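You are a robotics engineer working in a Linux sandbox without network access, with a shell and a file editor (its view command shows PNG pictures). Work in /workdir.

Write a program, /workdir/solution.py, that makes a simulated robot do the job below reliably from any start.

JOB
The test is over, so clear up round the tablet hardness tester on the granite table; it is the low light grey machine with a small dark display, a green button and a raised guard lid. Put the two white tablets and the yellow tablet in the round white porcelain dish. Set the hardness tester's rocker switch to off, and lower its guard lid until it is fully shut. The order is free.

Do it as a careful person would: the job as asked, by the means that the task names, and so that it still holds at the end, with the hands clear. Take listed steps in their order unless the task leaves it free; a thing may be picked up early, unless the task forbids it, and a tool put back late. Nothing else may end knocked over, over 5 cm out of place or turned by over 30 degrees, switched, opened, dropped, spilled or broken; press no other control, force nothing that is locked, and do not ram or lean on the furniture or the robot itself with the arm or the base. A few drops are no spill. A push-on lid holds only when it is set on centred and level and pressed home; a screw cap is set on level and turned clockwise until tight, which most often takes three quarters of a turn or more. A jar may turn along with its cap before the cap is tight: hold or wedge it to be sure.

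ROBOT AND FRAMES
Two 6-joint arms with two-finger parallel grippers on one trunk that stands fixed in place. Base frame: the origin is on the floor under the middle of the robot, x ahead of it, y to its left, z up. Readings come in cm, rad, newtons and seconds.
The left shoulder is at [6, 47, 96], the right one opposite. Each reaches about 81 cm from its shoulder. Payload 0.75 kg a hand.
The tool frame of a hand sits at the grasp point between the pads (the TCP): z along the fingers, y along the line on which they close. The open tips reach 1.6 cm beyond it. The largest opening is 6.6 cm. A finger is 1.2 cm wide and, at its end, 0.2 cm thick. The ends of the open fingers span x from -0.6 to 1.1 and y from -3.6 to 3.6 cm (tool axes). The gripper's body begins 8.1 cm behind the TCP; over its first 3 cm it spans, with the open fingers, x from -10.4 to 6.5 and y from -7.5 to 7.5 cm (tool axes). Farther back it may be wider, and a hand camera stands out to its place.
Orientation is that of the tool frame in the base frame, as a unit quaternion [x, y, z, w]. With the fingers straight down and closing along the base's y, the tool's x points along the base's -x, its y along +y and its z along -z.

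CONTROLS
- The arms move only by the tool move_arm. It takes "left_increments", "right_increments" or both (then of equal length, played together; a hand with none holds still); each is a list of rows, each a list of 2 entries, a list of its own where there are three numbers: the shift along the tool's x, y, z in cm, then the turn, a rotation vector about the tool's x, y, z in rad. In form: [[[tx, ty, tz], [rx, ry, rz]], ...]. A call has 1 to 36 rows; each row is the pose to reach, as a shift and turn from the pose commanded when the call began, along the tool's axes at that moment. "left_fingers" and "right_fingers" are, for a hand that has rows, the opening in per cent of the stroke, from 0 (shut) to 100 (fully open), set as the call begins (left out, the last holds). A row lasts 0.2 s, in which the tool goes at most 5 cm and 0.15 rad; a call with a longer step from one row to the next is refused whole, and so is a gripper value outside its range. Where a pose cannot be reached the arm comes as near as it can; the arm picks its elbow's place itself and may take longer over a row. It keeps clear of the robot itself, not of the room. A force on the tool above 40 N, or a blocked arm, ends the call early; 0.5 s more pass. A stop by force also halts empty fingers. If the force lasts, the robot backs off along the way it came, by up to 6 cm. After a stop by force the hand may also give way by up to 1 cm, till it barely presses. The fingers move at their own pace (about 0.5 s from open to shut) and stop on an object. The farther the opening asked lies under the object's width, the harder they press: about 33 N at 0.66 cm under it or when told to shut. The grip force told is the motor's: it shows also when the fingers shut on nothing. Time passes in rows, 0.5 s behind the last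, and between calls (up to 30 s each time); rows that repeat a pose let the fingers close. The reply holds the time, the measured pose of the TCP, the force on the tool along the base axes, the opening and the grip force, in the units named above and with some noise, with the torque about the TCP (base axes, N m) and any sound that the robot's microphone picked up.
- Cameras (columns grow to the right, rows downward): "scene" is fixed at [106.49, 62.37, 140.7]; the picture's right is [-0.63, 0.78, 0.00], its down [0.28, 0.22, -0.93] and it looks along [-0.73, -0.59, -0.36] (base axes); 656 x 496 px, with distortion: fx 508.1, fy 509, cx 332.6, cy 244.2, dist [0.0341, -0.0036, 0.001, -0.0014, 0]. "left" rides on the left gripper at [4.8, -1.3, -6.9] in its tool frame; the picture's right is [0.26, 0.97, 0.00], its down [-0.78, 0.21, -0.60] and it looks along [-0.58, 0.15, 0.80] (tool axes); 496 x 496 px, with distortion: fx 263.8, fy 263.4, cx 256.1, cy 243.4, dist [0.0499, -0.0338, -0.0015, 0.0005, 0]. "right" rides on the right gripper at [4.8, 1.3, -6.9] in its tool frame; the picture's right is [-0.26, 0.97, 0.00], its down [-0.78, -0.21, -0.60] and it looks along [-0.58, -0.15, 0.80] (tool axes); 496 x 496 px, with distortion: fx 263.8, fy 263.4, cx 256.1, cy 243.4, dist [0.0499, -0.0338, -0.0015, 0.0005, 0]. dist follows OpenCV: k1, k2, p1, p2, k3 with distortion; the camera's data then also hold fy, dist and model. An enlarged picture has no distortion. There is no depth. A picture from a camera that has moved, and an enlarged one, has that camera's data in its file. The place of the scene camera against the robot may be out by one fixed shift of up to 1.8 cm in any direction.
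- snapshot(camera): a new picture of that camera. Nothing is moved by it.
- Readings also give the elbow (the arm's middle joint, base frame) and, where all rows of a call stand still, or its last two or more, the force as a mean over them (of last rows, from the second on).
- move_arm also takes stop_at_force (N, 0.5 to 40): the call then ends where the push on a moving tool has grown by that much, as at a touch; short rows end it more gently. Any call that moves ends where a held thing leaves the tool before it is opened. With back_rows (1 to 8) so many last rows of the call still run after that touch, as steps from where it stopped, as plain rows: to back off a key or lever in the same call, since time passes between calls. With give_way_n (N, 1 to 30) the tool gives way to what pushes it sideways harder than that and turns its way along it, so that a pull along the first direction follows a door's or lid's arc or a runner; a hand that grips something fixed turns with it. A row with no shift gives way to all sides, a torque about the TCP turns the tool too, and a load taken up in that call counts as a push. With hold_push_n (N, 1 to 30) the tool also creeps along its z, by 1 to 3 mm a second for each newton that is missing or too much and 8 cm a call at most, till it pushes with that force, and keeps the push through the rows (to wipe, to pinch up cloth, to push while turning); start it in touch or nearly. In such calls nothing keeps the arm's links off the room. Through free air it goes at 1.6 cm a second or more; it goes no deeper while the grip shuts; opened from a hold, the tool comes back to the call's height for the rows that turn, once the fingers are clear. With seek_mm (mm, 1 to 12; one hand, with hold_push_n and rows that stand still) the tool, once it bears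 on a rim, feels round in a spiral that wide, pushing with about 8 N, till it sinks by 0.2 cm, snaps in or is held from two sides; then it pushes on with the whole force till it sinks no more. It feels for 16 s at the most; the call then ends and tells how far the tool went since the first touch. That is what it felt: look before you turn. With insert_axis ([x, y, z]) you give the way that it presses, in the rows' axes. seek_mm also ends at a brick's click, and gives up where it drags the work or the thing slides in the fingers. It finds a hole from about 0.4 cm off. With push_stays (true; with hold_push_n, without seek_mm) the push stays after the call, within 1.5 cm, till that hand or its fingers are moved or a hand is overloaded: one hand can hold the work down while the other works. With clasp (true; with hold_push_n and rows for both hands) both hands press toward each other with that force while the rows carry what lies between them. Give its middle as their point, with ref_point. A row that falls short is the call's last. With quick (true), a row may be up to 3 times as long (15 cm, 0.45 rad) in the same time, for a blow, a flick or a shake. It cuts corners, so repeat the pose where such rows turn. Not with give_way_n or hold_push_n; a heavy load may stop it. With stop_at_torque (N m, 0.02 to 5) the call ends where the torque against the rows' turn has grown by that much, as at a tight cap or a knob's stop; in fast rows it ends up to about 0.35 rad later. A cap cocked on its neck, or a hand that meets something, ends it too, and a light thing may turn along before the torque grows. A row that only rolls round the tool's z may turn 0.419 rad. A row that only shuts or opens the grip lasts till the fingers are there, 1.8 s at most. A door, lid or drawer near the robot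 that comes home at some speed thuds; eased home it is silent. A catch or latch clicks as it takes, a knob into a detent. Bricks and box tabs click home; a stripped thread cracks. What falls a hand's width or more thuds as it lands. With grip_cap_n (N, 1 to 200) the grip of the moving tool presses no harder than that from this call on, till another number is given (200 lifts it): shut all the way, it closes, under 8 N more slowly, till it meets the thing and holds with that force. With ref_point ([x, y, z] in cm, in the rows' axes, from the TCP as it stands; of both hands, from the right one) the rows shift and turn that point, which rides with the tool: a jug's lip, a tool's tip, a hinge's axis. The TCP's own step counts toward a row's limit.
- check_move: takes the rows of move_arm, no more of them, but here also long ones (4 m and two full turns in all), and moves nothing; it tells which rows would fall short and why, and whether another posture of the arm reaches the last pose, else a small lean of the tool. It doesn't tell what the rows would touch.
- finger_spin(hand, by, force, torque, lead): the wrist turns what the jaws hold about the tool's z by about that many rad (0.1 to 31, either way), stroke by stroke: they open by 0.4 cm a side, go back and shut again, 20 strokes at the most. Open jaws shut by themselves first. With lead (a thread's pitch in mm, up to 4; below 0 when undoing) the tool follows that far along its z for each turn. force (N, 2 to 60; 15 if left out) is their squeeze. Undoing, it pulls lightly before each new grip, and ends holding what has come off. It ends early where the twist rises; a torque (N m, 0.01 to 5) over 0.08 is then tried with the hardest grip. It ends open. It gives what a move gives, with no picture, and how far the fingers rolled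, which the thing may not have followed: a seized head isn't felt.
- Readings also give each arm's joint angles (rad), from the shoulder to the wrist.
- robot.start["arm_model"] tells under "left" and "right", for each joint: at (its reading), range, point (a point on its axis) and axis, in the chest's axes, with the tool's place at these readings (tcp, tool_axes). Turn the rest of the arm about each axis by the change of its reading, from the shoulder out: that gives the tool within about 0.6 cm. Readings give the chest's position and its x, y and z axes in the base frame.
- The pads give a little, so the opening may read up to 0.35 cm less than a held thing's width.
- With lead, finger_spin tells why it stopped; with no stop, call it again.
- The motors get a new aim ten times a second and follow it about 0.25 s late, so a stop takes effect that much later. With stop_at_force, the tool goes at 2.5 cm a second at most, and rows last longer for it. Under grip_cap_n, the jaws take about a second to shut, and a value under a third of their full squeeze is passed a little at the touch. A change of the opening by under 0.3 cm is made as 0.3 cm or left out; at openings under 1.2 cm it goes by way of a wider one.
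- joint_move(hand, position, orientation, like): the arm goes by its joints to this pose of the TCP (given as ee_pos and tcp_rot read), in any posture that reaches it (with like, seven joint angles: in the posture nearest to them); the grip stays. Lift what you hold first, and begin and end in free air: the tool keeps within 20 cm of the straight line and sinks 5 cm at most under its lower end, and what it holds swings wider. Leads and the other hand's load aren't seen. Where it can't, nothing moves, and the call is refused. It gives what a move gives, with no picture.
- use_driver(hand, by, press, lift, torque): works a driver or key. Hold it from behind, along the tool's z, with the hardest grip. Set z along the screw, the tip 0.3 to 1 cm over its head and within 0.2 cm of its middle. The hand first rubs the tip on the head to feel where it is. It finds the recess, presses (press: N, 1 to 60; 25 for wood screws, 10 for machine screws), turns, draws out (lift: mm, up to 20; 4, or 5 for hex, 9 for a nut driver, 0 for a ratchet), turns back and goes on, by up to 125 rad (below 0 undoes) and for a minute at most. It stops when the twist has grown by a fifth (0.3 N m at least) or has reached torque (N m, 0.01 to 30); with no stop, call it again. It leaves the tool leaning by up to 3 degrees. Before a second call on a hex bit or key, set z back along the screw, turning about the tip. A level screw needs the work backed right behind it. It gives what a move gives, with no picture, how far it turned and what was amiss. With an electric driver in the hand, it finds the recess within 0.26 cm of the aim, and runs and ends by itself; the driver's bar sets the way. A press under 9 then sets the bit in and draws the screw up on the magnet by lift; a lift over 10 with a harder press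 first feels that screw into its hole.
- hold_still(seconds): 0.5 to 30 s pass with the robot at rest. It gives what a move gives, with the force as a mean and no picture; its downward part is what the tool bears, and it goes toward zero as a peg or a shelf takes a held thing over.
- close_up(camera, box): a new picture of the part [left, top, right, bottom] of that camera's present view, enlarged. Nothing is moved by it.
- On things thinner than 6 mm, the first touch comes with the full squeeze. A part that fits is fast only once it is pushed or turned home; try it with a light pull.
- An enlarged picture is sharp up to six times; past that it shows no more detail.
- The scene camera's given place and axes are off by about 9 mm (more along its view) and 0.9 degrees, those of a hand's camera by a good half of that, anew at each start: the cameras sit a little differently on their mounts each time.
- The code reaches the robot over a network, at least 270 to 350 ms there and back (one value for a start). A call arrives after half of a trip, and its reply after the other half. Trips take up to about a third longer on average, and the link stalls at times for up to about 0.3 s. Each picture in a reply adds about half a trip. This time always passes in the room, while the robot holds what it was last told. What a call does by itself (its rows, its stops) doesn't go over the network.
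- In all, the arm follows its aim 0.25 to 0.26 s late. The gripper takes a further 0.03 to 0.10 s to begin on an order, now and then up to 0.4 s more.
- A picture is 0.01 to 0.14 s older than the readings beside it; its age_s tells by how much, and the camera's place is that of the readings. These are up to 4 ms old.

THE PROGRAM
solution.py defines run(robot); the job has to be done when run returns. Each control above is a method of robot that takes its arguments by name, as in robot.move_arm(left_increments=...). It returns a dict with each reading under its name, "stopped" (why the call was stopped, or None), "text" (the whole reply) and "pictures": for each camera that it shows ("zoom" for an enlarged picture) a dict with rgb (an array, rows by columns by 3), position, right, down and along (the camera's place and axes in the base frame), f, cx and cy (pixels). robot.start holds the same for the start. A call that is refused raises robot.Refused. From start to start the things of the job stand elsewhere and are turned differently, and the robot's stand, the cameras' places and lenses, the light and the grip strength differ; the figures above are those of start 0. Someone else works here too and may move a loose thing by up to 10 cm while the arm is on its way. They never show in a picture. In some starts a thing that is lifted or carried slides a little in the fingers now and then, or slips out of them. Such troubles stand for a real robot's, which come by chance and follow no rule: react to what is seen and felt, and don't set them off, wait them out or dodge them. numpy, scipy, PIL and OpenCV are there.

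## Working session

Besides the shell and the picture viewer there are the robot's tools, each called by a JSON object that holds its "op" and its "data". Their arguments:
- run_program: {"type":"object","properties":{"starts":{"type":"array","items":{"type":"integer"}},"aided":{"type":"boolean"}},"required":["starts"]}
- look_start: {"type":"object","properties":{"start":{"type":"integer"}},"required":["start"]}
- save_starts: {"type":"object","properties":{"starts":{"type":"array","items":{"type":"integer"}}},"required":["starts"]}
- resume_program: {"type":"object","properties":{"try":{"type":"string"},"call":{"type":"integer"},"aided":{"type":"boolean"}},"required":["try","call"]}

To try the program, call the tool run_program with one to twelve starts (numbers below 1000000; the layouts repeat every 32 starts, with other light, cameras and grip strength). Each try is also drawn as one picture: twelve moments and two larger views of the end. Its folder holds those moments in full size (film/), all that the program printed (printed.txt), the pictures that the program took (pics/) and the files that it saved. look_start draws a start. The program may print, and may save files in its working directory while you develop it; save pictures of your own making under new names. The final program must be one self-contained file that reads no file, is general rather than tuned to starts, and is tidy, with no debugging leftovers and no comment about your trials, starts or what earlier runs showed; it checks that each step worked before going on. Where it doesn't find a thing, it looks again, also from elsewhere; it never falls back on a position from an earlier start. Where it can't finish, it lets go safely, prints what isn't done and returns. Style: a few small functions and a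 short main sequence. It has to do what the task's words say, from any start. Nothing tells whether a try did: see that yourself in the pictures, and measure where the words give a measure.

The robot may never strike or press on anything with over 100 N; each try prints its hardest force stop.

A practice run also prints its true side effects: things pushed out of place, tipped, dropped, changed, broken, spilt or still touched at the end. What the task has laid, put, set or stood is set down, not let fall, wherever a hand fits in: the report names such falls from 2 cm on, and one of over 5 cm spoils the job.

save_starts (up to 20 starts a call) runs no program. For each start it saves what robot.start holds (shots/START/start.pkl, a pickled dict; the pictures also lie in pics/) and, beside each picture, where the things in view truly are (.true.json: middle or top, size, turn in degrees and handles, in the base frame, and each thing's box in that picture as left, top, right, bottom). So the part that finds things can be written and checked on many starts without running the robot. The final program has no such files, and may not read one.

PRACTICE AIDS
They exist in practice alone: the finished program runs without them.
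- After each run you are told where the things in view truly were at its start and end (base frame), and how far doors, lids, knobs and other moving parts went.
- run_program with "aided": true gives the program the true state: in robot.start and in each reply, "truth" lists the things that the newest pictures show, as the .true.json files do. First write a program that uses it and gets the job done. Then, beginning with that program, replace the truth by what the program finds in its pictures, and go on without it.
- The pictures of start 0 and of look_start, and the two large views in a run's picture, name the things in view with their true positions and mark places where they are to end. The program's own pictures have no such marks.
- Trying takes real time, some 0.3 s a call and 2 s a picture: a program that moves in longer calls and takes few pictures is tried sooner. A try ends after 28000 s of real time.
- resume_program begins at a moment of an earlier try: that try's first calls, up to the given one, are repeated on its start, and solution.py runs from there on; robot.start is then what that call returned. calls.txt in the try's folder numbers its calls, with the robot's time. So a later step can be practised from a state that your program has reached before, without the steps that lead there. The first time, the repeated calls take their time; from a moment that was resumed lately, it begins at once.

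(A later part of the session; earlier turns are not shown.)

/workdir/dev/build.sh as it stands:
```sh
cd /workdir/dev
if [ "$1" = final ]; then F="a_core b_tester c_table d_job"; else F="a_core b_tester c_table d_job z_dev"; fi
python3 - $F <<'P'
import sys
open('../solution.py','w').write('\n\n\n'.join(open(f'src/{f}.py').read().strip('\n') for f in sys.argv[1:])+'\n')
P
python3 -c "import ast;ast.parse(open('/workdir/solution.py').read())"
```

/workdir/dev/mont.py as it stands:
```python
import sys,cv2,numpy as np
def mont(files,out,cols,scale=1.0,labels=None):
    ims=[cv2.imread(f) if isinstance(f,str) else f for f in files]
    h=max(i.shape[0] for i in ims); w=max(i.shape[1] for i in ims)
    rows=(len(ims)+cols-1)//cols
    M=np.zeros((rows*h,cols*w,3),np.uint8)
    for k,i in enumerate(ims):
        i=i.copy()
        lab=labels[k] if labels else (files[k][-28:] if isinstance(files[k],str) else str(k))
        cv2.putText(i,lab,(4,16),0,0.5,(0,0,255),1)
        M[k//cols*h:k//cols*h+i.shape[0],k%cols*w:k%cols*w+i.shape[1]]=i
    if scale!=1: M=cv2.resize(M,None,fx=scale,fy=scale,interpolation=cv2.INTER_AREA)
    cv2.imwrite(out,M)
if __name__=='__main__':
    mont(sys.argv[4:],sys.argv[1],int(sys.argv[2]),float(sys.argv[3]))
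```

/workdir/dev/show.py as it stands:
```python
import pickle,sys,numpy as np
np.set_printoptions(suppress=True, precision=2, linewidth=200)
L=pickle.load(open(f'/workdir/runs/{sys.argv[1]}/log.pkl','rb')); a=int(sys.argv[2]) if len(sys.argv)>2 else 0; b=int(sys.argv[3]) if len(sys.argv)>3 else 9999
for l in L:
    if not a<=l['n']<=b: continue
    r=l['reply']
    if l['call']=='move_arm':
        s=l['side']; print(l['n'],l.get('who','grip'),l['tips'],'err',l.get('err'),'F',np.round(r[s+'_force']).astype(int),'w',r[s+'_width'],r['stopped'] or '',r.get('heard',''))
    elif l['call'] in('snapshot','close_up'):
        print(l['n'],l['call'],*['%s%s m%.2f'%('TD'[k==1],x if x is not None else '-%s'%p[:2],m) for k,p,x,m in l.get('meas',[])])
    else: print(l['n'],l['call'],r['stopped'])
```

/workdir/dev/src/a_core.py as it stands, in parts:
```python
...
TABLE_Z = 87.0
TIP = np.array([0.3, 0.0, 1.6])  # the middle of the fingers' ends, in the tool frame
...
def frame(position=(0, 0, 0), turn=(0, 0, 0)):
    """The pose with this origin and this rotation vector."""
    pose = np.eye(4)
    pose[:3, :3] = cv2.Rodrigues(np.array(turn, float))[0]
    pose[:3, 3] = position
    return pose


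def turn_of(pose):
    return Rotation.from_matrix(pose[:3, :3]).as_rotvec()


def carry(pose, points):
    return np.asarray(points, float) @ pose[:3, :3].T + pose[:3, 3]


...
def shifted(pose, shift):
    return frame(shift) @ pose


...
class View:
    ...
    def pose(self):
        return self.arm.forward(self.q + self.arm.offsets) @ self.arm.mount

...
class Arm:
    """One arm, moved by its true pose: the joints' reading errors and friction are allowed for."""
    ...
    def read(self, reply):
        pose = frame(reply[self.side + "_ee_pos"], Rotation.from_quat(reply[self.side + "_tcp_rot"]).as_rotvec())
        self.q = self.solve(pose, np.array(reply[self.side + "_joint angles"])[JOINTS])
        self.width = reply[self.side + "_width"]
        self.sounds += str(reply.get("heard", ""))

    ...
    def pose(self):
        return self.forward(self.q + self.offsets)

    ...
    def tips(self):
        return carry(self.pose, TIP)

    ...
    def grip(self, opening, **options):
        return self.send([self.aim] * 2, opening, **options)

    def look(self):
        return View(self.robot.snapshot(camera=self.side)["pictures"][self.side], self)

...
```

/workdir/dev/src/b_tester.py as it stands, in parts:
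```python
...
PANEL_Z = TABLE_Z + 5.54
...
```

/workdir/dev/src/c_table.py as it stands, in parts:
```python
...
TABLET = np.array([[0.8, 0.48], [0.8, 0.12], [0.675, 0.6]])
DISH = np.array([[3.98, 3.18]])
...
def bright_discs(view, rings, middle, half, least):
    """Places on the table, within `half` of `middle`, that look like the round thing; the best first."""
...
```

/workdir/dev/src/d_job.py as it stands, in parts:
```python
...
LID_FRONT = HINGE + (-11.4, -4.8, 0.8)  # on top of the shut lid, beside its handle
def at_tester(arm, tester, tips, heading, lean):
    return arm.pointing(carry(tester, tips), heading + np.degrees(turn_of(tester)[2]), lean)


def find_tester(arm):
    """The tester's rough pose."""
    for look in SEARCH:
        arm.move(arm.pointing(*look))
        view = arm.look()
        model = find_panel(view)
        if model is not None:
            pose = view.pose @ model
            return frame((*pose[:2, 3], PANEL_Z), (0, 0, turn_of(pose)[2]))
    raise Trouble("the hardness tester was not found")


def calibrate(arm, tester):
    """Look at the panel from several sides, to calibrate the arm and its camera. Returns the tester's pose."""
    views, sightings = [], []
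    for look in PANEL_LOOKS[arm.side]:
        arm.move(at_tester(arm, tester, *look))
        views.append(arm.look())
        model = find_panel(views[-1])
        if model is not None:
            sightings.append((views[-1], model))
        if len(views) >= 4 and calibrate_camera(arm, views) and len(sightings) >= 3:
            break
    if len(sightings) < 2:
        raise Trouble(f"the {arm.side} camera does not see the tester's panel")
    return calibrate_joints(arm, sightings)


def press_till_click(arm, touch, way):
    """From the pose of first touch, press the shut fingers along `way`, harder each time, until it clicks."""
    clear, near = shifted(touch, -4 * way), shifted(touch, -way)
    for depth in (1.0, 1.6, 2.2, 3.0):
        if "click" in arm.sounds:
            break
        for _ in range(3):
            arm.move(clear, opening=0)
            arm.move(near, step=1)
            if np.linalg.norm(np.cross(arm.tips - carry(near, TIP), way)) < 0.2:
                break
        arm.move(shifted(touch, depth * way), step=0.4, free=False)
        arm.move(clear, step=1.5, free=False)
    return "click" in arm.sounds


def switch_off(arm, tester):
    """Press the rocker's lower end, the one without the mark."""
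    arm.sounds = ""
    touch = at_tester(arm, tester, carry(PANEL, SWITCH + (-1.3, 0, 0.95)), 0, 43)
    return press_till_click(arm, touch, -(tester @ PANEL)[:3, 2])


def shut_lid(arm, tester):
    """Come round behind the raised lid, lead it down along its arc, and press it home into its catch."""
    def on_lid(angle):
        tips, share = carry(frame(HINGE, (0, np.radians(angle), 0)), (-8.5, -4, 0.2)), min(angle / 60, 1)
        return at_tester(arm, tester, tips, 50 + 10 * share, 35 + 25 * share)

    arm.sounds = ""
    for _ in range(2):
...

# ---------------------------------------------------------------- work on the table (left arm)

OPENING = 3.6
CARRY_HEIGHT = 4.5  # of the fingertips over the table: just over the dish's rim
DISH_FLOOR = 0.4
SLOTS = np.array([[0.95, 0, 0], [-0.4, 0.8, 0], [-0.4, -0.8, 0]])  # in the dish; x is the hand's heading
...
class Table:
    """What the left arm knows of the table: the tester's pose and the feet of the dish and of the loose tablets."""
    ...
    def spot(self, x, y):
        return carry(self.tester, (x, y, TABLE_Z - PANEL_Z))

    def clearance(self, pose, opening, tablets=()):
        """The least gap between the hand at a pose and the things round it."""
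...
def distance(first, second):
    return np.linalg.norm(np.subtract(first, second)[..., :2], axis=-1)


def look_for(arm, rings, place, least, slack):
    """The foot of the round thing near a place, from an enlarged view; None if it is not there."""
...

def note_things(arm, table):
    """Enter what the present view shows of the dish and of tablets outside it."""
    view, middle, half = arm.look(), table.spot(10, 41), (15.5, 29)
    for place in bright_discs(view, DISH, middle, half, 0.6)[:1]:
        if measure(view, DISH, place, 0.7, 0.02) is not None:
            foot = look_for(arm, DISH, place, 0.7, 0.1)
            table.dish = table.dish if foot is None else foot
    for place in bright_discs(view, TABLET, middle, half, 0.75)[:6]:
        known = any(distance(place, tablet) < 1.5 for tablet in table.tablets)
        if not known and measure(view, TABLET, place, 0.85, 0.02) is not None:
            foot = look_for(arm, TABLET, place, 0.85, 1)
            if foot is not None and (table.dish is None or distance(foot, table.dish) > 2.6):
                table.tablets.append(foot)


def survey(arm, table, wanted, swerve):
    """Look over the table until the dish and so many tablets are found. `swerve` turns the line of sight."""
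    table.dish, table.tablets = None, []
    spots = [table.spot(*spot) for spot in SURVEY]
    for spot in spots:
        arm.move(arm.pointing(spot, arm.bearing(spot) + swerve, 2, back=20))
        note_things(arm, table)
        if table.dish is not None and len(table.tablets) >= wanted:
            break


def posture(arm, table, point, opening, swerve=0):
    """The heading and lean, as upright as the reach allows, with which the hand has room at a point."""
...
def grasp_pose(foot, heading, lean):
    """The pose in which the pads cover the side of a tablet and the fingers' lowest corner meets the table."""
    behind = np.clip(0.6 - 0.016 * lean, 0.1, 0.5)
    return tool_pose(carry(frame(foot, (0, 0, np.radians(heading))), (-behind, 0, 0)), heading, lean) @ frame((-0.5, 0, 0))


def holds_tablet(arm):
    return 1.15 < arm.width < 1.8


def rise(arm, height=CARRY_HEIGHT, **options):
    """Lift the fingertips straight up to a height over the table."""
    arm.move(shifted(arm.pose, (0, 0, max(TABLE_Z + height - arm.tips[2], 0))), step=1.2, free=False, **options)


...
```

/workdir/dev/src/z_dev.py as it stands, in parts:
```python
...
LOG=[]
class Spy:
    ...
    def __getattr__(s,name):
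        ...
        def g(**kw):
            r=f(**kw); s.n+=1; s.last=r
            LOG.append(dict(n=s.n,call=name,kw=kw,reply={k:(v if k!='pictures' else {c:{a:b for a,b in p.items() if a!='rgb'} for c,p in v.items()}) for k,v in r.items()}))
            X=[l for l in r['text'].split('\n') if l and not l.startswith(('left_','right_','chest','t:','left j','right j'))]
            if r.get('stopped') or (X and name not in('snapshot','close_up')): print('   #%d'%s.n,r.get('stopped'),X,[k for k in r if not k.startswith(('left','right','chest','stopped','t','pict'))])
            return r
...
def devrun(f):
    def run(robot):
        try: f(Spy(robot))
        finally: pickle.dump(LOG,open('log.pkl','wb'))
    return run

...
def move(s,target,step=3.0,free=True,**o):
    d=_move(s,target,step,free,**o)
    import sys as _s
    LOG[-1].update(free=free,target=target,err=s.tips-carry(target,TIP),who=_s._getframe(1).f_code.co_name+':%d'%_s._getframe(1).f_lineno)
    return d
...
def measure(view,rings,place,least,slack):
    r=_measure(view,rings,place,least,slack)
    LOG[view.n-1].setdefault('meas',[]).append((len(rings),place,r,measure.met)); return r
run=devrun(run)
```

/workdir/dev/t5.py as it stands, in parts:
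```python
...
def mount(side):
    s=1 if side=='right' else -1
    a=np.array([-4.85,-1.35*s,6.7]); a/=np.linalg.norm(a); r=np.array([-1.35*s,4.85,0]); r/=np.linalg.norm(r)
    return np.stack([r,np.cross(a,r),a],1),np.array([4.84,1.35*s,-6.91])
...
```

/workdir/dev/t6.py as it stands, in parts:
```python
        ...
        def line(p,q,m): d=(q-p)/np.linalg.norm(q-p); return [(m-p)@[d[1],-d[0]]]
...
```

View /workdir/dev/m0.png

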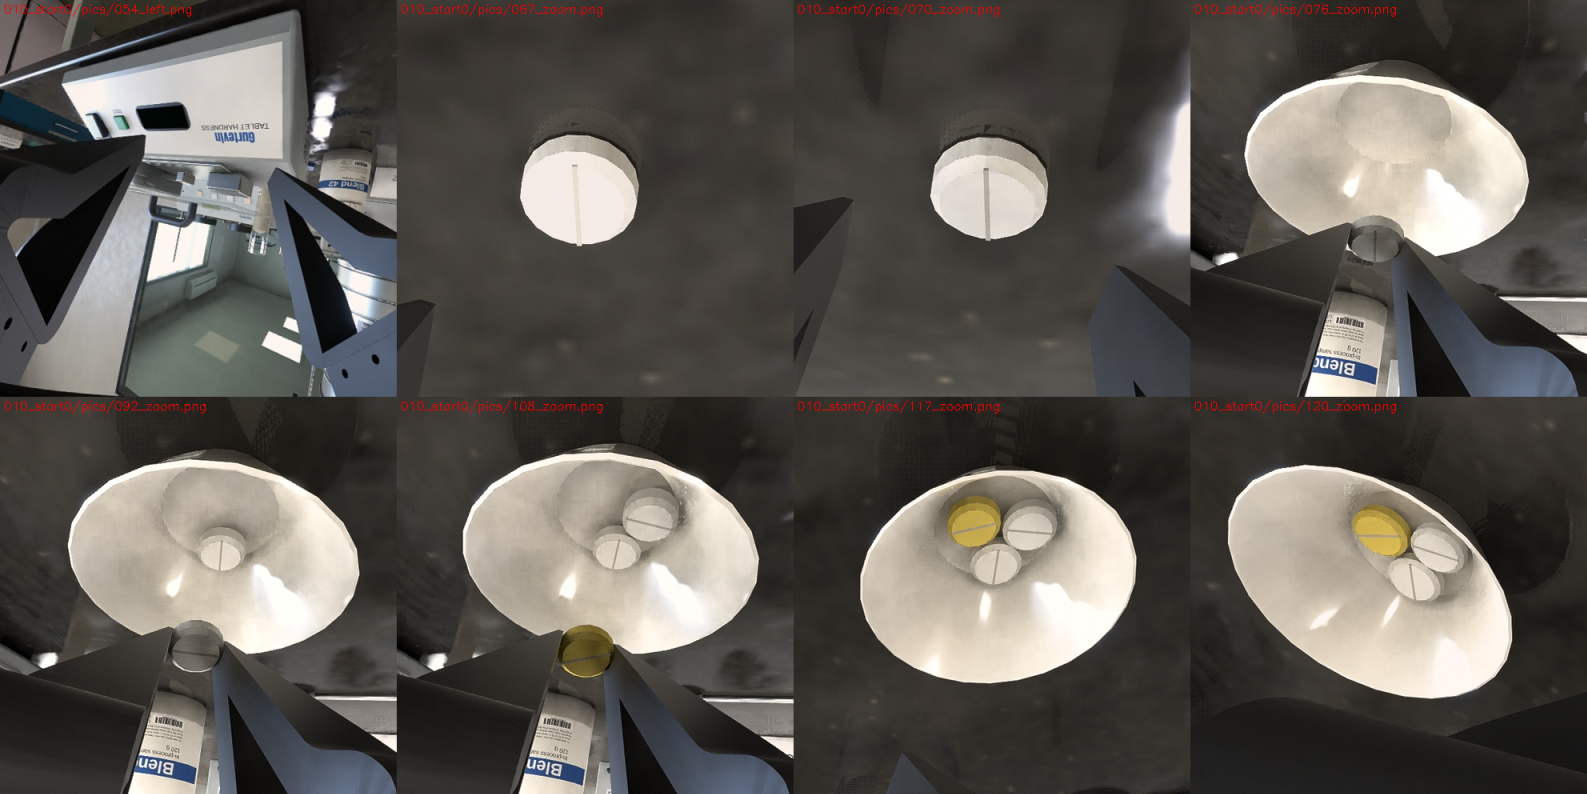

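```bash
cd /workdir/dev; python3 - <<'E'
s=open('src/d_job.py').read()
a=s.index("def press_till_click"); b=s.index("def switch_off")
s=s[:a]+'''def line_up(arm, touch, way):
    """Bring the shut fingers to 1 cm before a pose of first touch. Returns whether they are on the line."""
    near = shifted(touch, -way)
    for tolerance in (0.2, 0.25, 0.4):
        if arm.move(shifted(touch, -4 * way), opening=0) and arm.move(near, step=1):
            if np.linalg.norm(np.cross(arm.tips - carry(near, TIP), way)) < tolerance:
                return True
    return False


def press_till_click(arm, touch, way):
    """Press along `way` from a pose of first touch, harder each time, until a click is heard."""
    for depth in (1.0, 1.6, 2.2, 3.0, 3.0):
        if "click" not in arm.sounds and line_up(arm, touch, way):
            arm.move(shifted(touch, depth * way), step=0.4, free=False)
            arm.move(shifted(touch, -4 * way), step=1.5, free=False)
    return "click" in arm.sounds


'''+s[b:]
a=s.index("""    arm.sounds = ""
    for _ in range(2):"""); b=s.index("# ---------------------------------------------------------------- work on the table")
s=s[:a]+'''    arm.sounds = ""
    for _ in range(2):
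        approach = [at_tester(arm, tester, (-3, -18, 21), 45, 50), on_lid(85) @ frame((0, 0, -6)), on_lid(85)]
        led = all(arm.move(pose, opening=0) for pose in approach) \\
            and all(arm.move(on_lid(angle), step=0.6, free=False) for angle in (68, 52, 36, 20, 8))
        arm.move(arm.pose @ frame((0, 0, -5)), free=False)
        if led and press_till_click(arm, at_tester(arm, tester, LID_FRONT, 40, 28), np.array([0, 0, -1])):
            return True
    return False


'''+s[b:]
s=s.replace("OPENING = 3.6","OPENING, RELEASE = 3.2, 2.1  # of the fingers, round a tablet and to let it go")
a=s.index("def note_things"); b=s.index("def survey")
s=s[:a]+'''def note_things(arm, table):
    """Enter what the present view shows of the dish and of tablets outside it, each confirmed by an enlarged view."""
    view, middle, half = arm.look(), table.spot(10, 41), (15.5, 29)
    for place in bright_discs(view, DISH, middle, half, 0.5)[:2]:
        if table.dish is None and measure(view, DISH, place, 0.6, 0.02) is not None:
            table.dish = look_for(arm, DISH, place, 0.6, 0.1)
    for place in bright_discs(view, TABLET, middle, half, 0.72)[:6]:
        known = any(distance(place, tablet) < 1.4 for tablet in table.tablets)
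        if not known and measure(view, TABLET, place, 0.8, 0.02) is not None:
            foot = look_for(arm, TABLET, place, 0.8, 1)
            if foot is not None:
                table.tablets.append(foot)
    if table.dish is not None:
        table.tablets = [tablet for tablet in table.tablets if distance(tablet, table.dish) > 2.6]


'''+s[b:]
a=s.index("def rise(")
s=s[:a]+'''def rise(arm, height=CARRY_HEIGHT):
    """Lift the fingertips straight up to a height over the table."""
    arm.move(shifted(arm.pose, (0, 0, max(TABLE_Z + height - arm.tips[2], 0))), step=1.2, free=False)


def pick_up(arm, table, foot, swerve):
    """Take the tablet that was seen at `foot`. Returns the pose in which it was gripped, or None."""
    heading, lean = posture(arm, table, foot + (0, 0, 0.2), OPENING, swerve)
    hover = grasp_pose(foot, heading, lean) @ frame((0, 0, -5.5 / np.cos(np.radians(lean))))
    on_course = arm.move(hover, opening=OPENING)
    for height, free in ((1.5, True), (0.1, False)):
        foot = look_for(arm, TABLET, foot, 0.65, 1) if on_course else None
        on_course = foot is not None and arm.move(shifted(grasp_pose(foot, heading, lean), (0, 0, height)), 0.6, free)
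    if on_course:
        arm.grip(0, grip_cap_n=12)
    gripped = arm.pose
    rise(arm)
    return gripped if holds_tablet(arm) else None


def set_down(arm, pose):
    """Lower the held tablet to a pose and let go. Returns whether it was held until then."""
    above = shifted(pose, (0, 0, TABLE_Z + CARRY_HEIGHT - carry(pose, TIP)[2]))
    if not (arm.move(above, step=1.2) and arm.move(pose, step=0.7, free=False) and holds_tablet(arm)):
        rise(arm)
        return False
    arm.grip(RELEASE)
    rise(arm, CARRY_HEIGHT + 1)
    return True


def release_pose(table, slot, heading, lean):
    """The lowest pose over a slot of the dish in which the fingers keep off its rim."""
    place = carry(frame(table.dish, (0, 0, np.radians(heading))), slot)
    poses = [grasp_pose(place + (0, 0, DISH_FLOOR + gap), heading, lean) for gap in np.arange(0.35, 1.3, 0.1)]
    return next((pose for pose in poses if table.clearance(pose, RELEASE) > 0.45), poses[-1])


def put_in_dish(arm, table, slot):
    """Carry the held tablet over the dish, look where exactly that stands, and set the tablet in."""
    for swerve in (0, 0, 0, 25, -25, 0):
        if not holds_tablet(arm):
            break
        if table.dish is None:
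            survey(arm, table, 0, swerve)
            continue
        heading, lean = posture(arm, table, table.dish + (0, 0, 1.5), RELEASE, swerve)
        if arm.move(grasp_pose(table.dish + (0, 0, CARRY_HEIGHT), heading, lean), step=1.5):
            table.dish = look_for(arm, DISH, table.dish, 0.35, 0.02)
            if table.dish is not None and set_down(arm, release_pose(table, slot, heading, lean)):
                return True
    return False


def clear_tablets(arm, tester):
    """Put tablets in the dish until three are in and a whole survey shows none left."""
    table, placed = Table(calibrate(arm, tester)), 0
    for swerve in (0, 0, 0, 25, -25, 0, 25, -25):
        survey(arm, table, max(3 - placed, 1), swerve)
        if placed >= 3 and table.dish is not None and not table.tablets:
            return True
        while table.tablets and table.dish is not None:
            gripped = attempt(pick_up, arm, table, table.tablets.pop(0), swerve)
            if gripped is not None and attempt(put_in_dish, arm, table, SLOTS[placed % 3]):
                placed += 1
            elif gripped is not None and holds_tablet(arm):
                set_down(arm, gripped)
    print(f"{placed} tablets were set in the dish.")
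    return False


# ---------------------------------------------------------------- the job

def attempt(step, arm, *arguments):
    """The result of a step, or None if it cannot go on."""
    try:
        return step(arm, *arguments)
    except (Trouble, arm.robot.Refused) as reason:
        print(f"Cannot {step.__name__.replace('_', ' ')}: {reason}")
        return None


def withdraw(arm):
    if arm.tips[2] < TABLE_Z + 12:
        arm.move(arm.pose @ frame((0, 0, -7)), free=False)
    return arm.move(arm.home) or arm.move(arm.home)


def run(robot):
    left, right = Arm(robot, "left"), Arm(robot, "right")
    tester = attempt(find_tester, right)
    found = tester is not None
    done = {"switch off": found and attempt(switch_off, right, tester),
            "guard lid shut": found and attempt(shut_lid, right, tester),
            "right hand clear": attempt(withdraw, right),
            "tablets in the dish": found and attempt(clear_tablets, left, tester),
            "left hand clear": attempt(withdraw, left)}
    missing = [part for part, result in done.items() if not result]
    print("Not done or not confirmed: " + ", ".join(missing) if missing else "Done.")
'''
# find_tester includes the calibration
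a=s.index("def find_tester"); b=s.index("def calibrate(arm"); c=s.index("def line_up")
s=s[:a]+s[b:c]+s[a:b].replace('''    """The tester's rough pose."""''','''    """Search for the tester's panel and return the tester's pose."""''').replace("return frame((*pose[:2, 3], PANEL_Z), (0, 0, turn_of(pose)[2]))","return calibrate(arm, frame((*pose[:2, 3], PANEL_Z), (0, 0, turn_of(pose)[2])))")+s[c:]
open('src/d_job.py','w').write(s)
s=open('src/z_dev.py').read()
s=s.replace("if r.get('stopped') or (X and name not in('snapshot','close_up')): print('   #%d'%s.n,r.get('stopped'),X,[k for k in r if not k.startswith(('left','right','chest','stopped','t','pict'))])",
"if r.get('stopped') or (X and X!=['heard: click'] and name not in('snapshot','close_up')) or (name in('snapshot','close_up') and r.get('heard')): print('   #%d'%s.n,r.get('stopped'),X)")
s=s.replace("run=devrun(run)","""_cc=calibrate_camera
def calibrate_camera(arm,views):
    r=_cc(arm,views); LOG[-1].update(camcal=(r,arm.mount[:3,3].copy()))
    if not r: print('camcal failed',arm.side,len(views))
    return r
_fp=find_panel
def find_panel(v):
    r=_fp(v); LOG[-1].update(panel=r)
    return r
run=devrun(run)""")
open('src/z_dev.py','w').write(s)
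E
sh build.sh
```

```text
(no output)
```

{"op": "run_program", "data": {"starts": [34,35,36,37,38,39,40,41]}}

```text
start 34: the program ran to its end; ended at 187 s after 101 calls; force stops 0; side effects: none; picture: runs/011_start34/film.png
truly, at the start (base frame, cm): tablet middle [60.6, 36.4, 87.3], turned 128.0 degrees; evaporating dish middle [49.1, 19.5, 88.6], turned 40.0 degrees; tablet middle [68.0, 32.9, 87.3], turned 112.0 degrees; tablet middle [58.1, 46.5, 87.3], turned 116.0 degrees; hardness tester power switch middle [47.6, -15.0, 93.0], turned to 7.0 degrees (shut -7.0, open 7.0); hardness tester guard lid middle [59.4, -3.9, 107.1], turned to 59.7 degrees (shut 0.0, open 100.0)
truly, at the end (base frame, cm): tablet middle [50.0, 19.1, 87.7], turned 94.0 degrees; evaporating dish middle [49.3, 19.9, 88.6], turned 38.0 degrees; tablet middle [49.1, 21.0, 87.7], turned 87.0 degrees; tablet middle [48.5, 19.8, 88.0], turned 84.0 degrees; hardness tester power switch middle [47.6, -15.0, 93.0], turned to -7.0 degrees (shut -7.0, open 7.0); hardness tester guard lid middle [55.4, -3.9, 99.8], turned to -0.0 degrees (shut 0.0, open 100.0)
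truly, parts that move: hardness tester power switch turns from -7 (shut) to 7 (open) degrees: 7 at the start, -7 to 7 on the way, -7 at the end; hardness tester guard lid turns from 0 (shut) to 100 (open) degrees: 59.7 at the start, -0 to 59.7 on the way, -0 at the end; hardness tester jaw slides from 0 (shut) to 40 (open) mm: 0 at the start, 0 to 0 on the way, 0 at the end; hardness tester test button slides from 0 (shut) to 2 (open) mm: -0 at the start, -0 to -0 on the way, -0 at the end; sieve shaker power switch turns from -7 (shut) to 7 (open) degrees: -7 at the start, -7 to -7 on the way, -7 at the end; sieve shaker timer knob turns from 0 (shut) to 240 (open) degrees: 0 at the start, 0 to 0 on the way, 0 at the end; blue pedestal top drawer slides from 0 (shut) to 400 (open) mm: 0 at the start, 0 to 0 on the way, 0 at the end; centrifuge speed knob turns from 0 (shut) to 210 (open) degrees: 0 at the start, 0 to 0 on the way, 0 at the end
Done.

start 35: the program ran to its end; ended at 185 s after 99 calls; force stops 0; side effects: none; picture: runs/011_start35/film.png
truly, at the start (base frame, cm): tablet middle [56.8, 24.9, 87.3], turned -162.0 degrees; evaporating dish middle [52.0, 15.8, 88.6], turned -113.0 degrees; tablet middle [60.9, 24.4, 87.3], turned 126.0 degrees; tablet middle [50.4, 34.1, 87.3], turned -17.0 degrees; hardness tester power switch middle [47.6, -15.0, 93.0], turned to 7.0 degrees (shut -7.0, open 7.0); hardness tester guard lid middle [59.4, -3.9, 107.1], turned to 59.7 degrees (shut 0.0, open 100.0)
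truly, at the end (base frame, cm): tablet middle [52.6, 15.7, 87.7], turned -170.0 degrees; evaporating dish middle [51.9, 16.2, 88.6], turned -112.0 degrees; tablet middle [52.1, 17.2, 87.7], turned 95.0 degrees; tablet middle [50.9, 16.0, 87.7], turned -37.0 degrees; hardness tester power switch middle [47.6, -15.0, 93.0], turned to -7.0 degrees (shut -7.0, open 7.0); hardness tester guard lid middle [55.4, -3.9, 99.8], turned to -0.0 degrees (shut 0.0, open 100.0)
truly, parts that move: hardness tester power switch turns from -7 (shut) to 7 (open) degrees: 7 at the start, -7 to 7 on the way, -7 at the end; hardness tester guard lid turns from 0 (shut) to 100 (open) degrees: 59.7 at the start, -0 to 59.7 on the way, -0 at the end; hardness tester test button slides from 0 (shut) to 2 (open) mm: -0 at the start, -0 to -0 on the way, -0 at the end; hardness tester jaw slides from 0 (shut) to 40 (open) mm: 0 at the start, 0 to 0 on the way, 0 at the end; sieve shaker timer knob turns from 0 (shut) to 240 (open) degrees: 0 at the start, 0 to 0 on the way, 0 at the end; sieve shaker amplitude knob turns from 0 (shut) to 180 (open) degrees: 0 at the start, 0 to 0 on the way, 0 at the end; sieve shaker power switch turns from -7 (shut) to 7 (open) degrees: -7 at the start, -7 to -7 on the way, -7 at the end
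Done.

start 36: the program ran to its end; ended at 185 s after 103 calls; force stops 0; side effects: none; picture: runs/011_start36/film.png
truly, at the start (base frame, cm): tablet middle [47.4, 32.9, 87.3], turned -108.0 degrees; evaporating dish middle [48.1, 24.6, 88.6], turned -48.0 degrees; tablet middle [55.9, 45.2, 87.3], turned 34.0 degrees; tablet middle [52.1, 33.8, 87.3], turned 144.0 degrees; hardness tester power switch middle [47.6, -15.0, 93.0], turned to 7.0 degrees (shut -7.0, open 7.0); hardness tester guard lid middle [59.4, -3.9, 107.1], turned to 59.7 degrees (shut 0.0, open 100.0)
truly, at the end (base frame, cm): tablet middle [47.9, 25.2, 87.7], turned -116.0 degrees; evaporating dish middle [48.1, 24.1, 88.6], turned -33.0 degrees; tablet middle [47.3, 23.8, 87.7], turned 19.0 degrees; tablet middle [48.9, 23.9, 87.7], turned 144.0 degrees; hardness tester power switch middle [47.6, -15.0, 93.0], turned to -7.0 degrees (shut -7.0, open 7.0); hardness tester guard lid middle [55.4, -3.9, 99.8], turned to -0.0 degrees (shut 0.0, open 100.0)
truly, parts that move: hardness tester power switch turns from -7 (shut) to 7 (open) degrees: 7 at the start, -7 to 7 on the way, -7 at the end; hardness tester guard lid turns from 0 (shut) to 100 (open) degrees: 59.7 at the start, -0 to 59.7 on the way, -0 at the end; hardness tester jaw slides from 0 (shut) to 40 (open) mm: 0 at the start, 0 to 0 on the way, 0 at the end; hardness tester test button slides from 0 (shut) to 2 (open) mm: -0 at the start, -0 to -0 on the way, -0 at the end; sieve shaker power switch turns from -7 (shut) to 7 (open) degrees: -7 at the start, -7 to -7 on the way, -7 at the end; sieve shaker timer knob turns from 0 (shut) to 240 (open) degrees: 0 at the start, 0 to 0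 on the way, 0 at the end; blue pedestal top drawer slides from 0 (shut) to 400 (open) mm: 0 at the start, 0 to 0 on the way, 0 at the end; centrifuge speed knob turns from 0 (shut) to 210 (open) degrees: 0 at the start, 0 to 0 on the way, 0 at the end
Done.

start 37: the program ran to its end; ended at 230 s after 140 calls; force stops 0; side effects: none; picture: runs/011_start37/film.png
truly, at the start (base frame, cm): tablet middle [50.3, 18.8, 87.3], turned -172.0 degrees; evaporating dish middle [59.4, 24.6, 88.6], turned 8.0 degrees; tablet middle [58.7, 46.4, 87.3], turned -35.0 degrees; tablet middle [45.2, 40.7, 87.3], turned 116.0 degrees; hardness tester power switch middle [47.6, -15.0, 93.0], turned to 7.0 degrees (shut -7.0, open 7.0); hardness tester guard lid middle [59.4, -3.9, 107.1], turned to 59.7 degrees (shut 0.0, open 100.0)
truly, at the end (base frame, cm): tablet middle [60.5, 25.0, 87.7], turned -142.0 degrees; evaporating dish middle [59.4, 25.3, 88.6], turned 6.0 degrees; tablet middle [59.1, 25.8, 87.7], turned -50.0 degrees; tablet middle [45.2, 40.7, 87.3], turned 116.0 degrees; hardness tester guard lid middle [55.4, -3.9, 99.8], turned to -0.0 degrees (shut 0.0, open 100.0)
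truly, parts that move: hardness tester power switch turns from -7 (shut) to 7 (open) degrees: 7 at the start, -7 to 7 on the way, -7 at the end; hardness tester guard lid turns from 0 (shut) to 100 (open) degrees: 59.7 at the start, -0 to 59.7 on the way, -0 at the end; hardness tester jaw slides from 0 (shut) to 40 (open) mm: 0 at the start, 0 to 0 on the way, 0 at the end; hardness tester test button slides from 0 (shut) to 2 (open) mm: -0 at the start, -0 to -0 on the way, -0 at the end; sieve shaker power switch turns from -7 (shut) to 7 (open) degrees: -7 at the start, -7 to -7 on the way, -7 at the end; sieve shaker timer knob turns from 0 (shut) to 240 (open) degrees: 0 at the start, 0 to 0 on the way, 0 at the end; centrifuge speed knob turns from 0 (shut) to 210 (open) degrees: 0 at the start, 0 to 0 on the way, 0 at the end; sieve shaker amplitude knob turns from 0 (shut) to 180 (open) degrees: 0 at the start, 0 to 0 on the way, 0 at the end
2 tablets were set in the dish.
Not done or not confirmed: tablets in the dish

start 38: the program ran to its end; ended at 230 s after 124 calls; force stops 0; side effects: none; picture: runs/011_start38/film.png
truly, at the start (base frame, cm): tablet middle [57.3, 32.3, 87.3], turned -61.0 degrees; evaporating dish middle [66.0, 24.2, 88.6], turned 83.0 degrees; tablet middle [62.2, 36.5, 87.3], turned 14.0 degrees; tablet middle [47.0, 27.9, 87.3], turned -45.0 degrees; hardness tester power switch middle [47.6, -15.0, 93.0], turned to 7.0 degrees (shut -7.0, open 7.0); hardness tester guard lid middle [59.4, -3.9, 107.1], turned to 59.7 degrees (shut 0.0, open 100.0)
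truly, at the end (base frame, cm): tablet middle [66.7, 24.0, 87.7], turned -69.0 degrees; evaporating dish middle [65.8, 24.5, 88.6], turned 79.0 degrees; tablet middle [65.0, 23.9, 87.7], turned 0.0 degrees; tablet middle [65.8, 25.5, 87.7], turned -46.0 degrees; hardness tester power switch middle [47.6, -15.0, 93.0], turned to -7.0 degrees (shut -7.0, open 7.0); hardness tester guard lid middle [55.4, -3.9, 99.8], turned to -0.0 degrees (shut 0.0, open 100.0)
truly, parts that move: hardness tester power switch turns from -7 (shut) to 7 (open) degrees: 7 at the start, -7 to 7 on the way, -7 at the end; hardness tester guard lid turns from 0 (shut) to 100 (open) degrees: 59.7 at the start, -0 to 59.7 on the way, -0 at the end; hardness tester jaw slides from 0 (shut) to 40 (open) mm: 0 at the start, 0 to 0 on the way, 0 at the end; hardness tester test button slides from 0 (shut) to 2 (open) mm: -0 at the start, -0 to -0 on the way, -0 at the end; sieve shaker timer knob turns from 0 (shut) to 240 (open) degrees: 0 at the start, 0 to 0 on the way, 0 at the end; sieve shaker power switch turns from -7 (shut) to 7 (open) degrees: -7 at the start, -7 to -7 on the way, -7 at the end; sieve shaker amplitude knob turns from 0 (shut) to 180 (open) degrees: 0 at the start, 0 to 0 on the way, 0 at the end
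Done.

start 39: the program ran to its end; ended at 172 s after 97 calls; force stops 0; side effects: none; picture: runs/011_start39/film.png
truly, at the start (base frame, cm): tablet middle [50.5, 31.7, 87.3], turned 19.0 degrees; evaporating dish middle [58.9, 31.3, 88.6], turned 121.0 degrees; tablet middle [54.0, 40.3, 87.3], turned -82.0 degrees; tablet middle [49.0, 39.5, 87.3], turned -153.0 degrees; hardness tester power switch middle [47.6, -15.0, 93.0], turned to 7.0 degrees (shut -7.0, open 7.0); hardness tester guard lid middle [59.4, -3.9, 107.1], turned to 59.7 degrees (shut 0.0, open 100.0)
truly, at the end (base frame, cm): tablet middle [59.8, 31.6, 87.7], turned 49.0 degrees; evaporating dish middle [58.7, 31.6, 88.6], turned 119.0 degrees; tablet middle [58.2, 32.7, 87.7], turned -75.0 degrees; tablet middle [58.3, 30.7, 87.7], turned -135.0 degrees; hardness tester guard lid middle [55.4, -3.9, 99.8], turned to -0.0 degrees (shut 0.0, open 100.0)
truly, parts that move: hardness tester power switch turns from -7 (shut) to 7 (open) degrees: 7 at the start, -7 to 7 on the way, -7 at the end; hardness tester guard lid turns from 0 (shut) to 100 (open) degrees: 59.7 at the start, -0 to 59.7 on the way, -0 at the end; hardness tester test button slides from 0 (shut) to 2 (open) mm: -0 at the start, -0 to -0 on the way, -0 at the end; hardness tester jaw slides from 0 (shut) to 40 (open) mm: 0 at the start, 0 to 0 on the way, 0 at the end; sieve shaker power switch turns from -7 (shut) to 7 (open) degrees: -7 at the start, -7 to -7 on the way, -7 at the end; sieve shaker timer knob turns from 0 (shut) to 240 (open) degrees: 0 at the start, 0 to 0 on the way, 0 at the end; blue pedestal top drawer slides from 0 (shut) to 400 (open) mm: 0 at the start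, 0 to 0 on the way, 0 at the end; centrifuge timer knob turns from 0 (shut) to 120 (open) degrees: 0 at the start, 0 to 0 on the way, 0 at the end
Done.

start 40: the program ran to its end; ended at 170 s after 95 calls; force stops 0; side effects: none; picture: runs/011_start40/film.png
truly, at the start (base frame, cm): tablet middle [52.9, 32.8, 87.3], turned -19.0 degrees; evaporating dish middle [55.3, 15.1, 88.6], turned -47.0 degrees; tablet middle [47.5, 37.9, 87.3], turned -30.0 degrees; tablet middle [56.4, 44.8, 87.3], turned -113.0 degrees; hardness tester power switch middle [47.6, -15.0, 93.0], turned to 7.0 degrees (shut -7.0, open 7.0); hardness tester guard lid middle [59.4, -3.9, 107.1], turned to 59.7 degrees (shut 0.0, open 100.0)
truly, at the end (base frame, cm): tablet middle [56.0, 14.5, 87.7], turned -39.0 degrees; evaporating dish middle [55.3, 15.4, 88.6], turned -51.0 degrees; tablet middle [54.4, 15.1, 87.7], turned -46.0 degrees; tablet middle [55.5, 16.4, 87.7], turned -141.0 degrees; hardness tester power switch middle [47.6, -15.0, 93.0], turned to -7.0 degrees (shut -7.0, open 7.0); hardness tester guard lid middle [55.4, -3.9, 99.8], turned to -0.0 degrees (shut 0.0, open 100.0)
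truly, parts that move: hardness tester power switch turns from -7 (shut) to 7 (open) degrees: 7 at the start, -7 to 7 on the way, -7 at the end; hardness tester guard lid turns from 0 (shut) to 100 (open) degrees: 59.7 at the start, -0 to 59.7 on the way, -0 at the end; hardness tester test button slides from 0 (shut) to 2 (open) mm: -0 at the start, -0 to -0 on the way, -0 at the end; hardness tester jaw slides from 0 (shut) to 40 (open) mm: 0 at the start, 0 to 0 on the way, 0 at the end; sieve shaker amplitude knob turns from 0 (shut) to 180 (open) degrees: 0 at the start, 0 to 0 on the way, 0 at the end; sieve shaker power switch turns from -7 (shut) to 7 (open) degrees: -7 at the start, -7 to -7 on the way, -7 at the end; sieve shaker timer knob turns from 0 (shut) to 240 (open) degrees: 0 at the start, 0 to 0 on the way, 0 at the end; blue pedestal top drawer slides from 0 (shut) to 400 (open) mm: 0 at the start, 0 to 0 on the way, 0 at the end
Done.

start 41: the program ran to its end; ended at 195 s after 107 calls; force stops 0; side effects: none; picture: runs/011_start41/film.png
truly, at the start (base frame, cm): tablet middle [59.9, 24.9, 87.3], turned -140.0 degrees; evaporating dish middle [48.5, 20.3, 88.6], turned -162.0 degrees; tablet middle [56.9, 33.5, 87.3], turned -168.0 degrees; tablet middle [54.6, 43.7, 87.3], turned 85.0 degrees; hardness tester power switch middle [47.6, -15.0, 93.0], turned to 7.0 degrees (shut -7.0, open 7.0); hardness tester guard lid middle [59.4, -3.9, 107.1], turned to 59.7 degrees (shut 0.0, open 100.0)
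truly, at the end (base frame, cm): tablet middle [49.1, 20.0, 87.7], turned -172.0 degrees; evaporating dish middle [48.5, 20.7, 88.6], turned -167.0 degrees; tablet middle [48.4, 21.7, 87.7], turned 160.0 degrees; tablet middle [47.5, 20.4, 87.7], turned 61.0 degrees; hardness tester power switch middle [47.6, -15.0, 93.0], turned to -7.0 degrees (shut -7.0, open 7.0); hardness tester guard lid middle [55.4, -3.9, 99.8], turned to -0.0 degrees (shut 0.0, open 100.0)
truly, parts that move: hardness tester power switch turns from -7 (shut) to 7 (open) degrees: 7 at the start, -7 to 7 on the way, -7 at the end; hardness tester guard lid turns from 0 (shut) to 100 (open) degrees: 59.7 at the start, -0 to 59.7 on the way, -0 at the end; hardness tester test button slides from 0 (shut) to 2 (open) mm: -0 at the start, -0 to -0 on the way, -0 at the end; hardness tester jaw slides from 0 (shut) to 40 (open) mm: 0 at the start, 0 to 0 on the way, 0 at the end; sieve shaker power switch turns from -7 (shut) to 7 (open) degrees: -7 at the start, -7 to -7 on the way, -7 at the end; sieve shaker timer knob turns from 0 (shut) to 240 (open) degrees: 0 at the start, 0 to 0 on the way, 0 at the end; blue pedestal top drawer slides from 0 (shut) to 400 (open) mm: 0 at the start, 0 to 0 on the way, 0 at the end; centrifuge speed knob turns from 0 (shut) to 210 (open) degrees: 0 at the start, 0 to 0 on the way, 0 at the end
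Done.
```

```bash
cd /workdir/dev; python3 show.py 011_start37 39 110 | grep -E "snapshot|survey|close_up" | cut -c1-170 | head -48; ls ../runs/011_start37/pics/*_left.png | xargs -n1 basename | tr '\n' ' '; python3 mont.py m0.png 3 1 $(ls ../runs/011_start37/pics/*_left.png | sed -n '6,11p')
```

```text
39 survey:605 [ 47.74  20.33 107.  ] err [0.02 0.02 0.19] F [-20  12 -13] w 6.6  
40 snapshot D[58.4  24.41 87.  ] m1.00 T[49.29 18.83 86.98] m1.00 T-[70.58 22.19] m0.72 T-[67.28 26.69] m0.53 T-[70.73 25.34] m0.47 T-[71.18 33.89] m0.35
41 close_up D[58.51 24.46 86.93] m0.97
42 close_up T[49.33 18.86 86.94] m1.00
43 survey:605 [ 50.07  41.8  106.98] err [-0.   -0.07 -0.  ] F [-18   2 -10] w 6.6  
44 snapshot T[57.8  46.17 86.99] m1.00
45 close_up T[57.93 46.25 86.82] m1.00
46 survey:605 [ 58.28  41.89 106.16] err [ 0.01 -0.05 -0.06] F [-20   1  -8] w 6.6  
47 snapshot
48 survey:605 [ 56.43  21.82 105.75] err [0.07 0.05 0.2 ] F [-22  11 -11] w 6.6  
49 snapshot T-[70.73 22.64] m0.57 T-[62.03 27.59] m0.45 T-[69.68 31.64] m0.70
51 close_up T[49.49 19.01 87.01] m1.00
53 close_up T[49.49 19.08 87.04] m1.00
58 close_up D[58.53 24.95 87.  ] m0.70
64 close_up T[57.77 46.65 87.04] m1.00
66 close_up T[57.78 46.68 87.05] m1.00
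71 close_up D[58.7  25.09 87.  ] m0.62
76 survey:605 [ 47.87  20.3  106.61] err [ 0.15 -0.01 -0.19] F [ 2 -1 -8] w 2.09  
77 snapshot D[58.47 25.12 86.99] m0.88
78 close_up D[58.57 25.15 86.94] m0.85
79 survey:605 [ 50.02  41.73 106.88] err [-0.05 -0.15 -0.11] F [-16   2  -8] w 2.09  
80 snapshot T-[67.58 41.24] m0.50 T-[65.33 45.29] m0.62 T-[71.18 49.79] m0.65
81 survey:605 [ 58.16  42.05 106.25] err [-0.11  0.12  0.02] F [-22   1  -9] w 2.09  
82 snapshot
83 survey:605 [ 56.57  21.81 105.57] err [0.21 0.04 0.03] F [-23  12 -10] w 2.09  
84 snapshot T-[70.58 22.79] m0.60 T-[72.83  9.29] m0.57
85 survey:605 [ 47.63  20.08 107.15] err [-0.09 -0.23  0.35] F [11 -6  0] w 2.09  
86 snapshot D[58.44 25.11 87.02] m0.97
87 close_up D[58.54 25.15 86.96] m0.95
88 survey:605 [ 49.89  41.89 106.55] err [-0.18  0.02 -0.44] F [-20   2 -11] w 2.09  
89 snapshot T-[65.18 45.44] m0.62 T-[67.43 41.09] m0.50 T-[71.18 50.24] m0.68
90 survey:605 [ 58.18  42.02 106.4 ] err [-0.09  0.09  0.18] F [-22   1 -10] w 2.09  
91 snapshot
92 survey:605 [ 56.59  21.83 105.41] err [ 0.23  0.06 -0.13] F [-20  10  -8] w 2.09  
93 snapshot T-[70.73 22.64] m0.60 T-[72.23  9.74] m0.70
94 survey:605 [ 47.3   19.12 107.27] err [-0.01 -0.06  0.47] F [12 -8  0] w 2.09  
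95 snapshot D[58.6  25.19 87.03] m0.75 T-[70.73 22.49] m0.72 T-[69.38 26.09] m0.50 T-[65.63 24.74] m0.62 T[72.73 56.04 87.  ] m0.82
96 close_up D[58.65 25.25 87.05] m0.75
97 close_up T-[72.43 55.54] m0.38
98 survey:605 [ 50.12  41.54 106.66] err [ 0.02 -0.04 -0.33] F [-18   2 -10] w 2.09  
99 snapshot T-[71.48 49.04] m0.53
100 survey:605 [ 58.45  39.58 106.27] err [-0.11  0.02  0.05] F [-22   5 -10] w 2.09  
101 snapshot T-[72.08 43.04] m0.45
102 survey:605 [ 54.97  18.56 105.22] err [ 0.04 -0.08 -0.05] F [-20  15 -11] w 2.09  
103 snapshot T-[70.88 22.94] m0.68
104 survey:605 [ 48.6   21.2  106.77] err [ 0.02  0.04 -0.03] F [-18   9 -11] w 2.09  
105 snapshot D[58.34 25.1  86.97] m1.00 T-[70.28 22.19] m0.62
106 close_up D[58.44 25.12 86.88] m0.97
000_left.png 041_left.png 044_left.png 046_left.png 049_left.png 052_left.png 056_left.png 060_left.png 063_left.png 098_left.png 101_left.png 104_left.png 106_left.png 108_left.png 112_left.png 114_left.png 116_left.png 119_left.png 123_left.png 125_left.png 128_left.png 130_left.png 133_left.png 136_left.png 138_left.png 140_left.png 144_left.png 146_left.png 148_left.png 150_left.png 154_left.png 156_left.png 158_left.png 160_left.png 164_left.png 166_left.png 168_left.png 
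```

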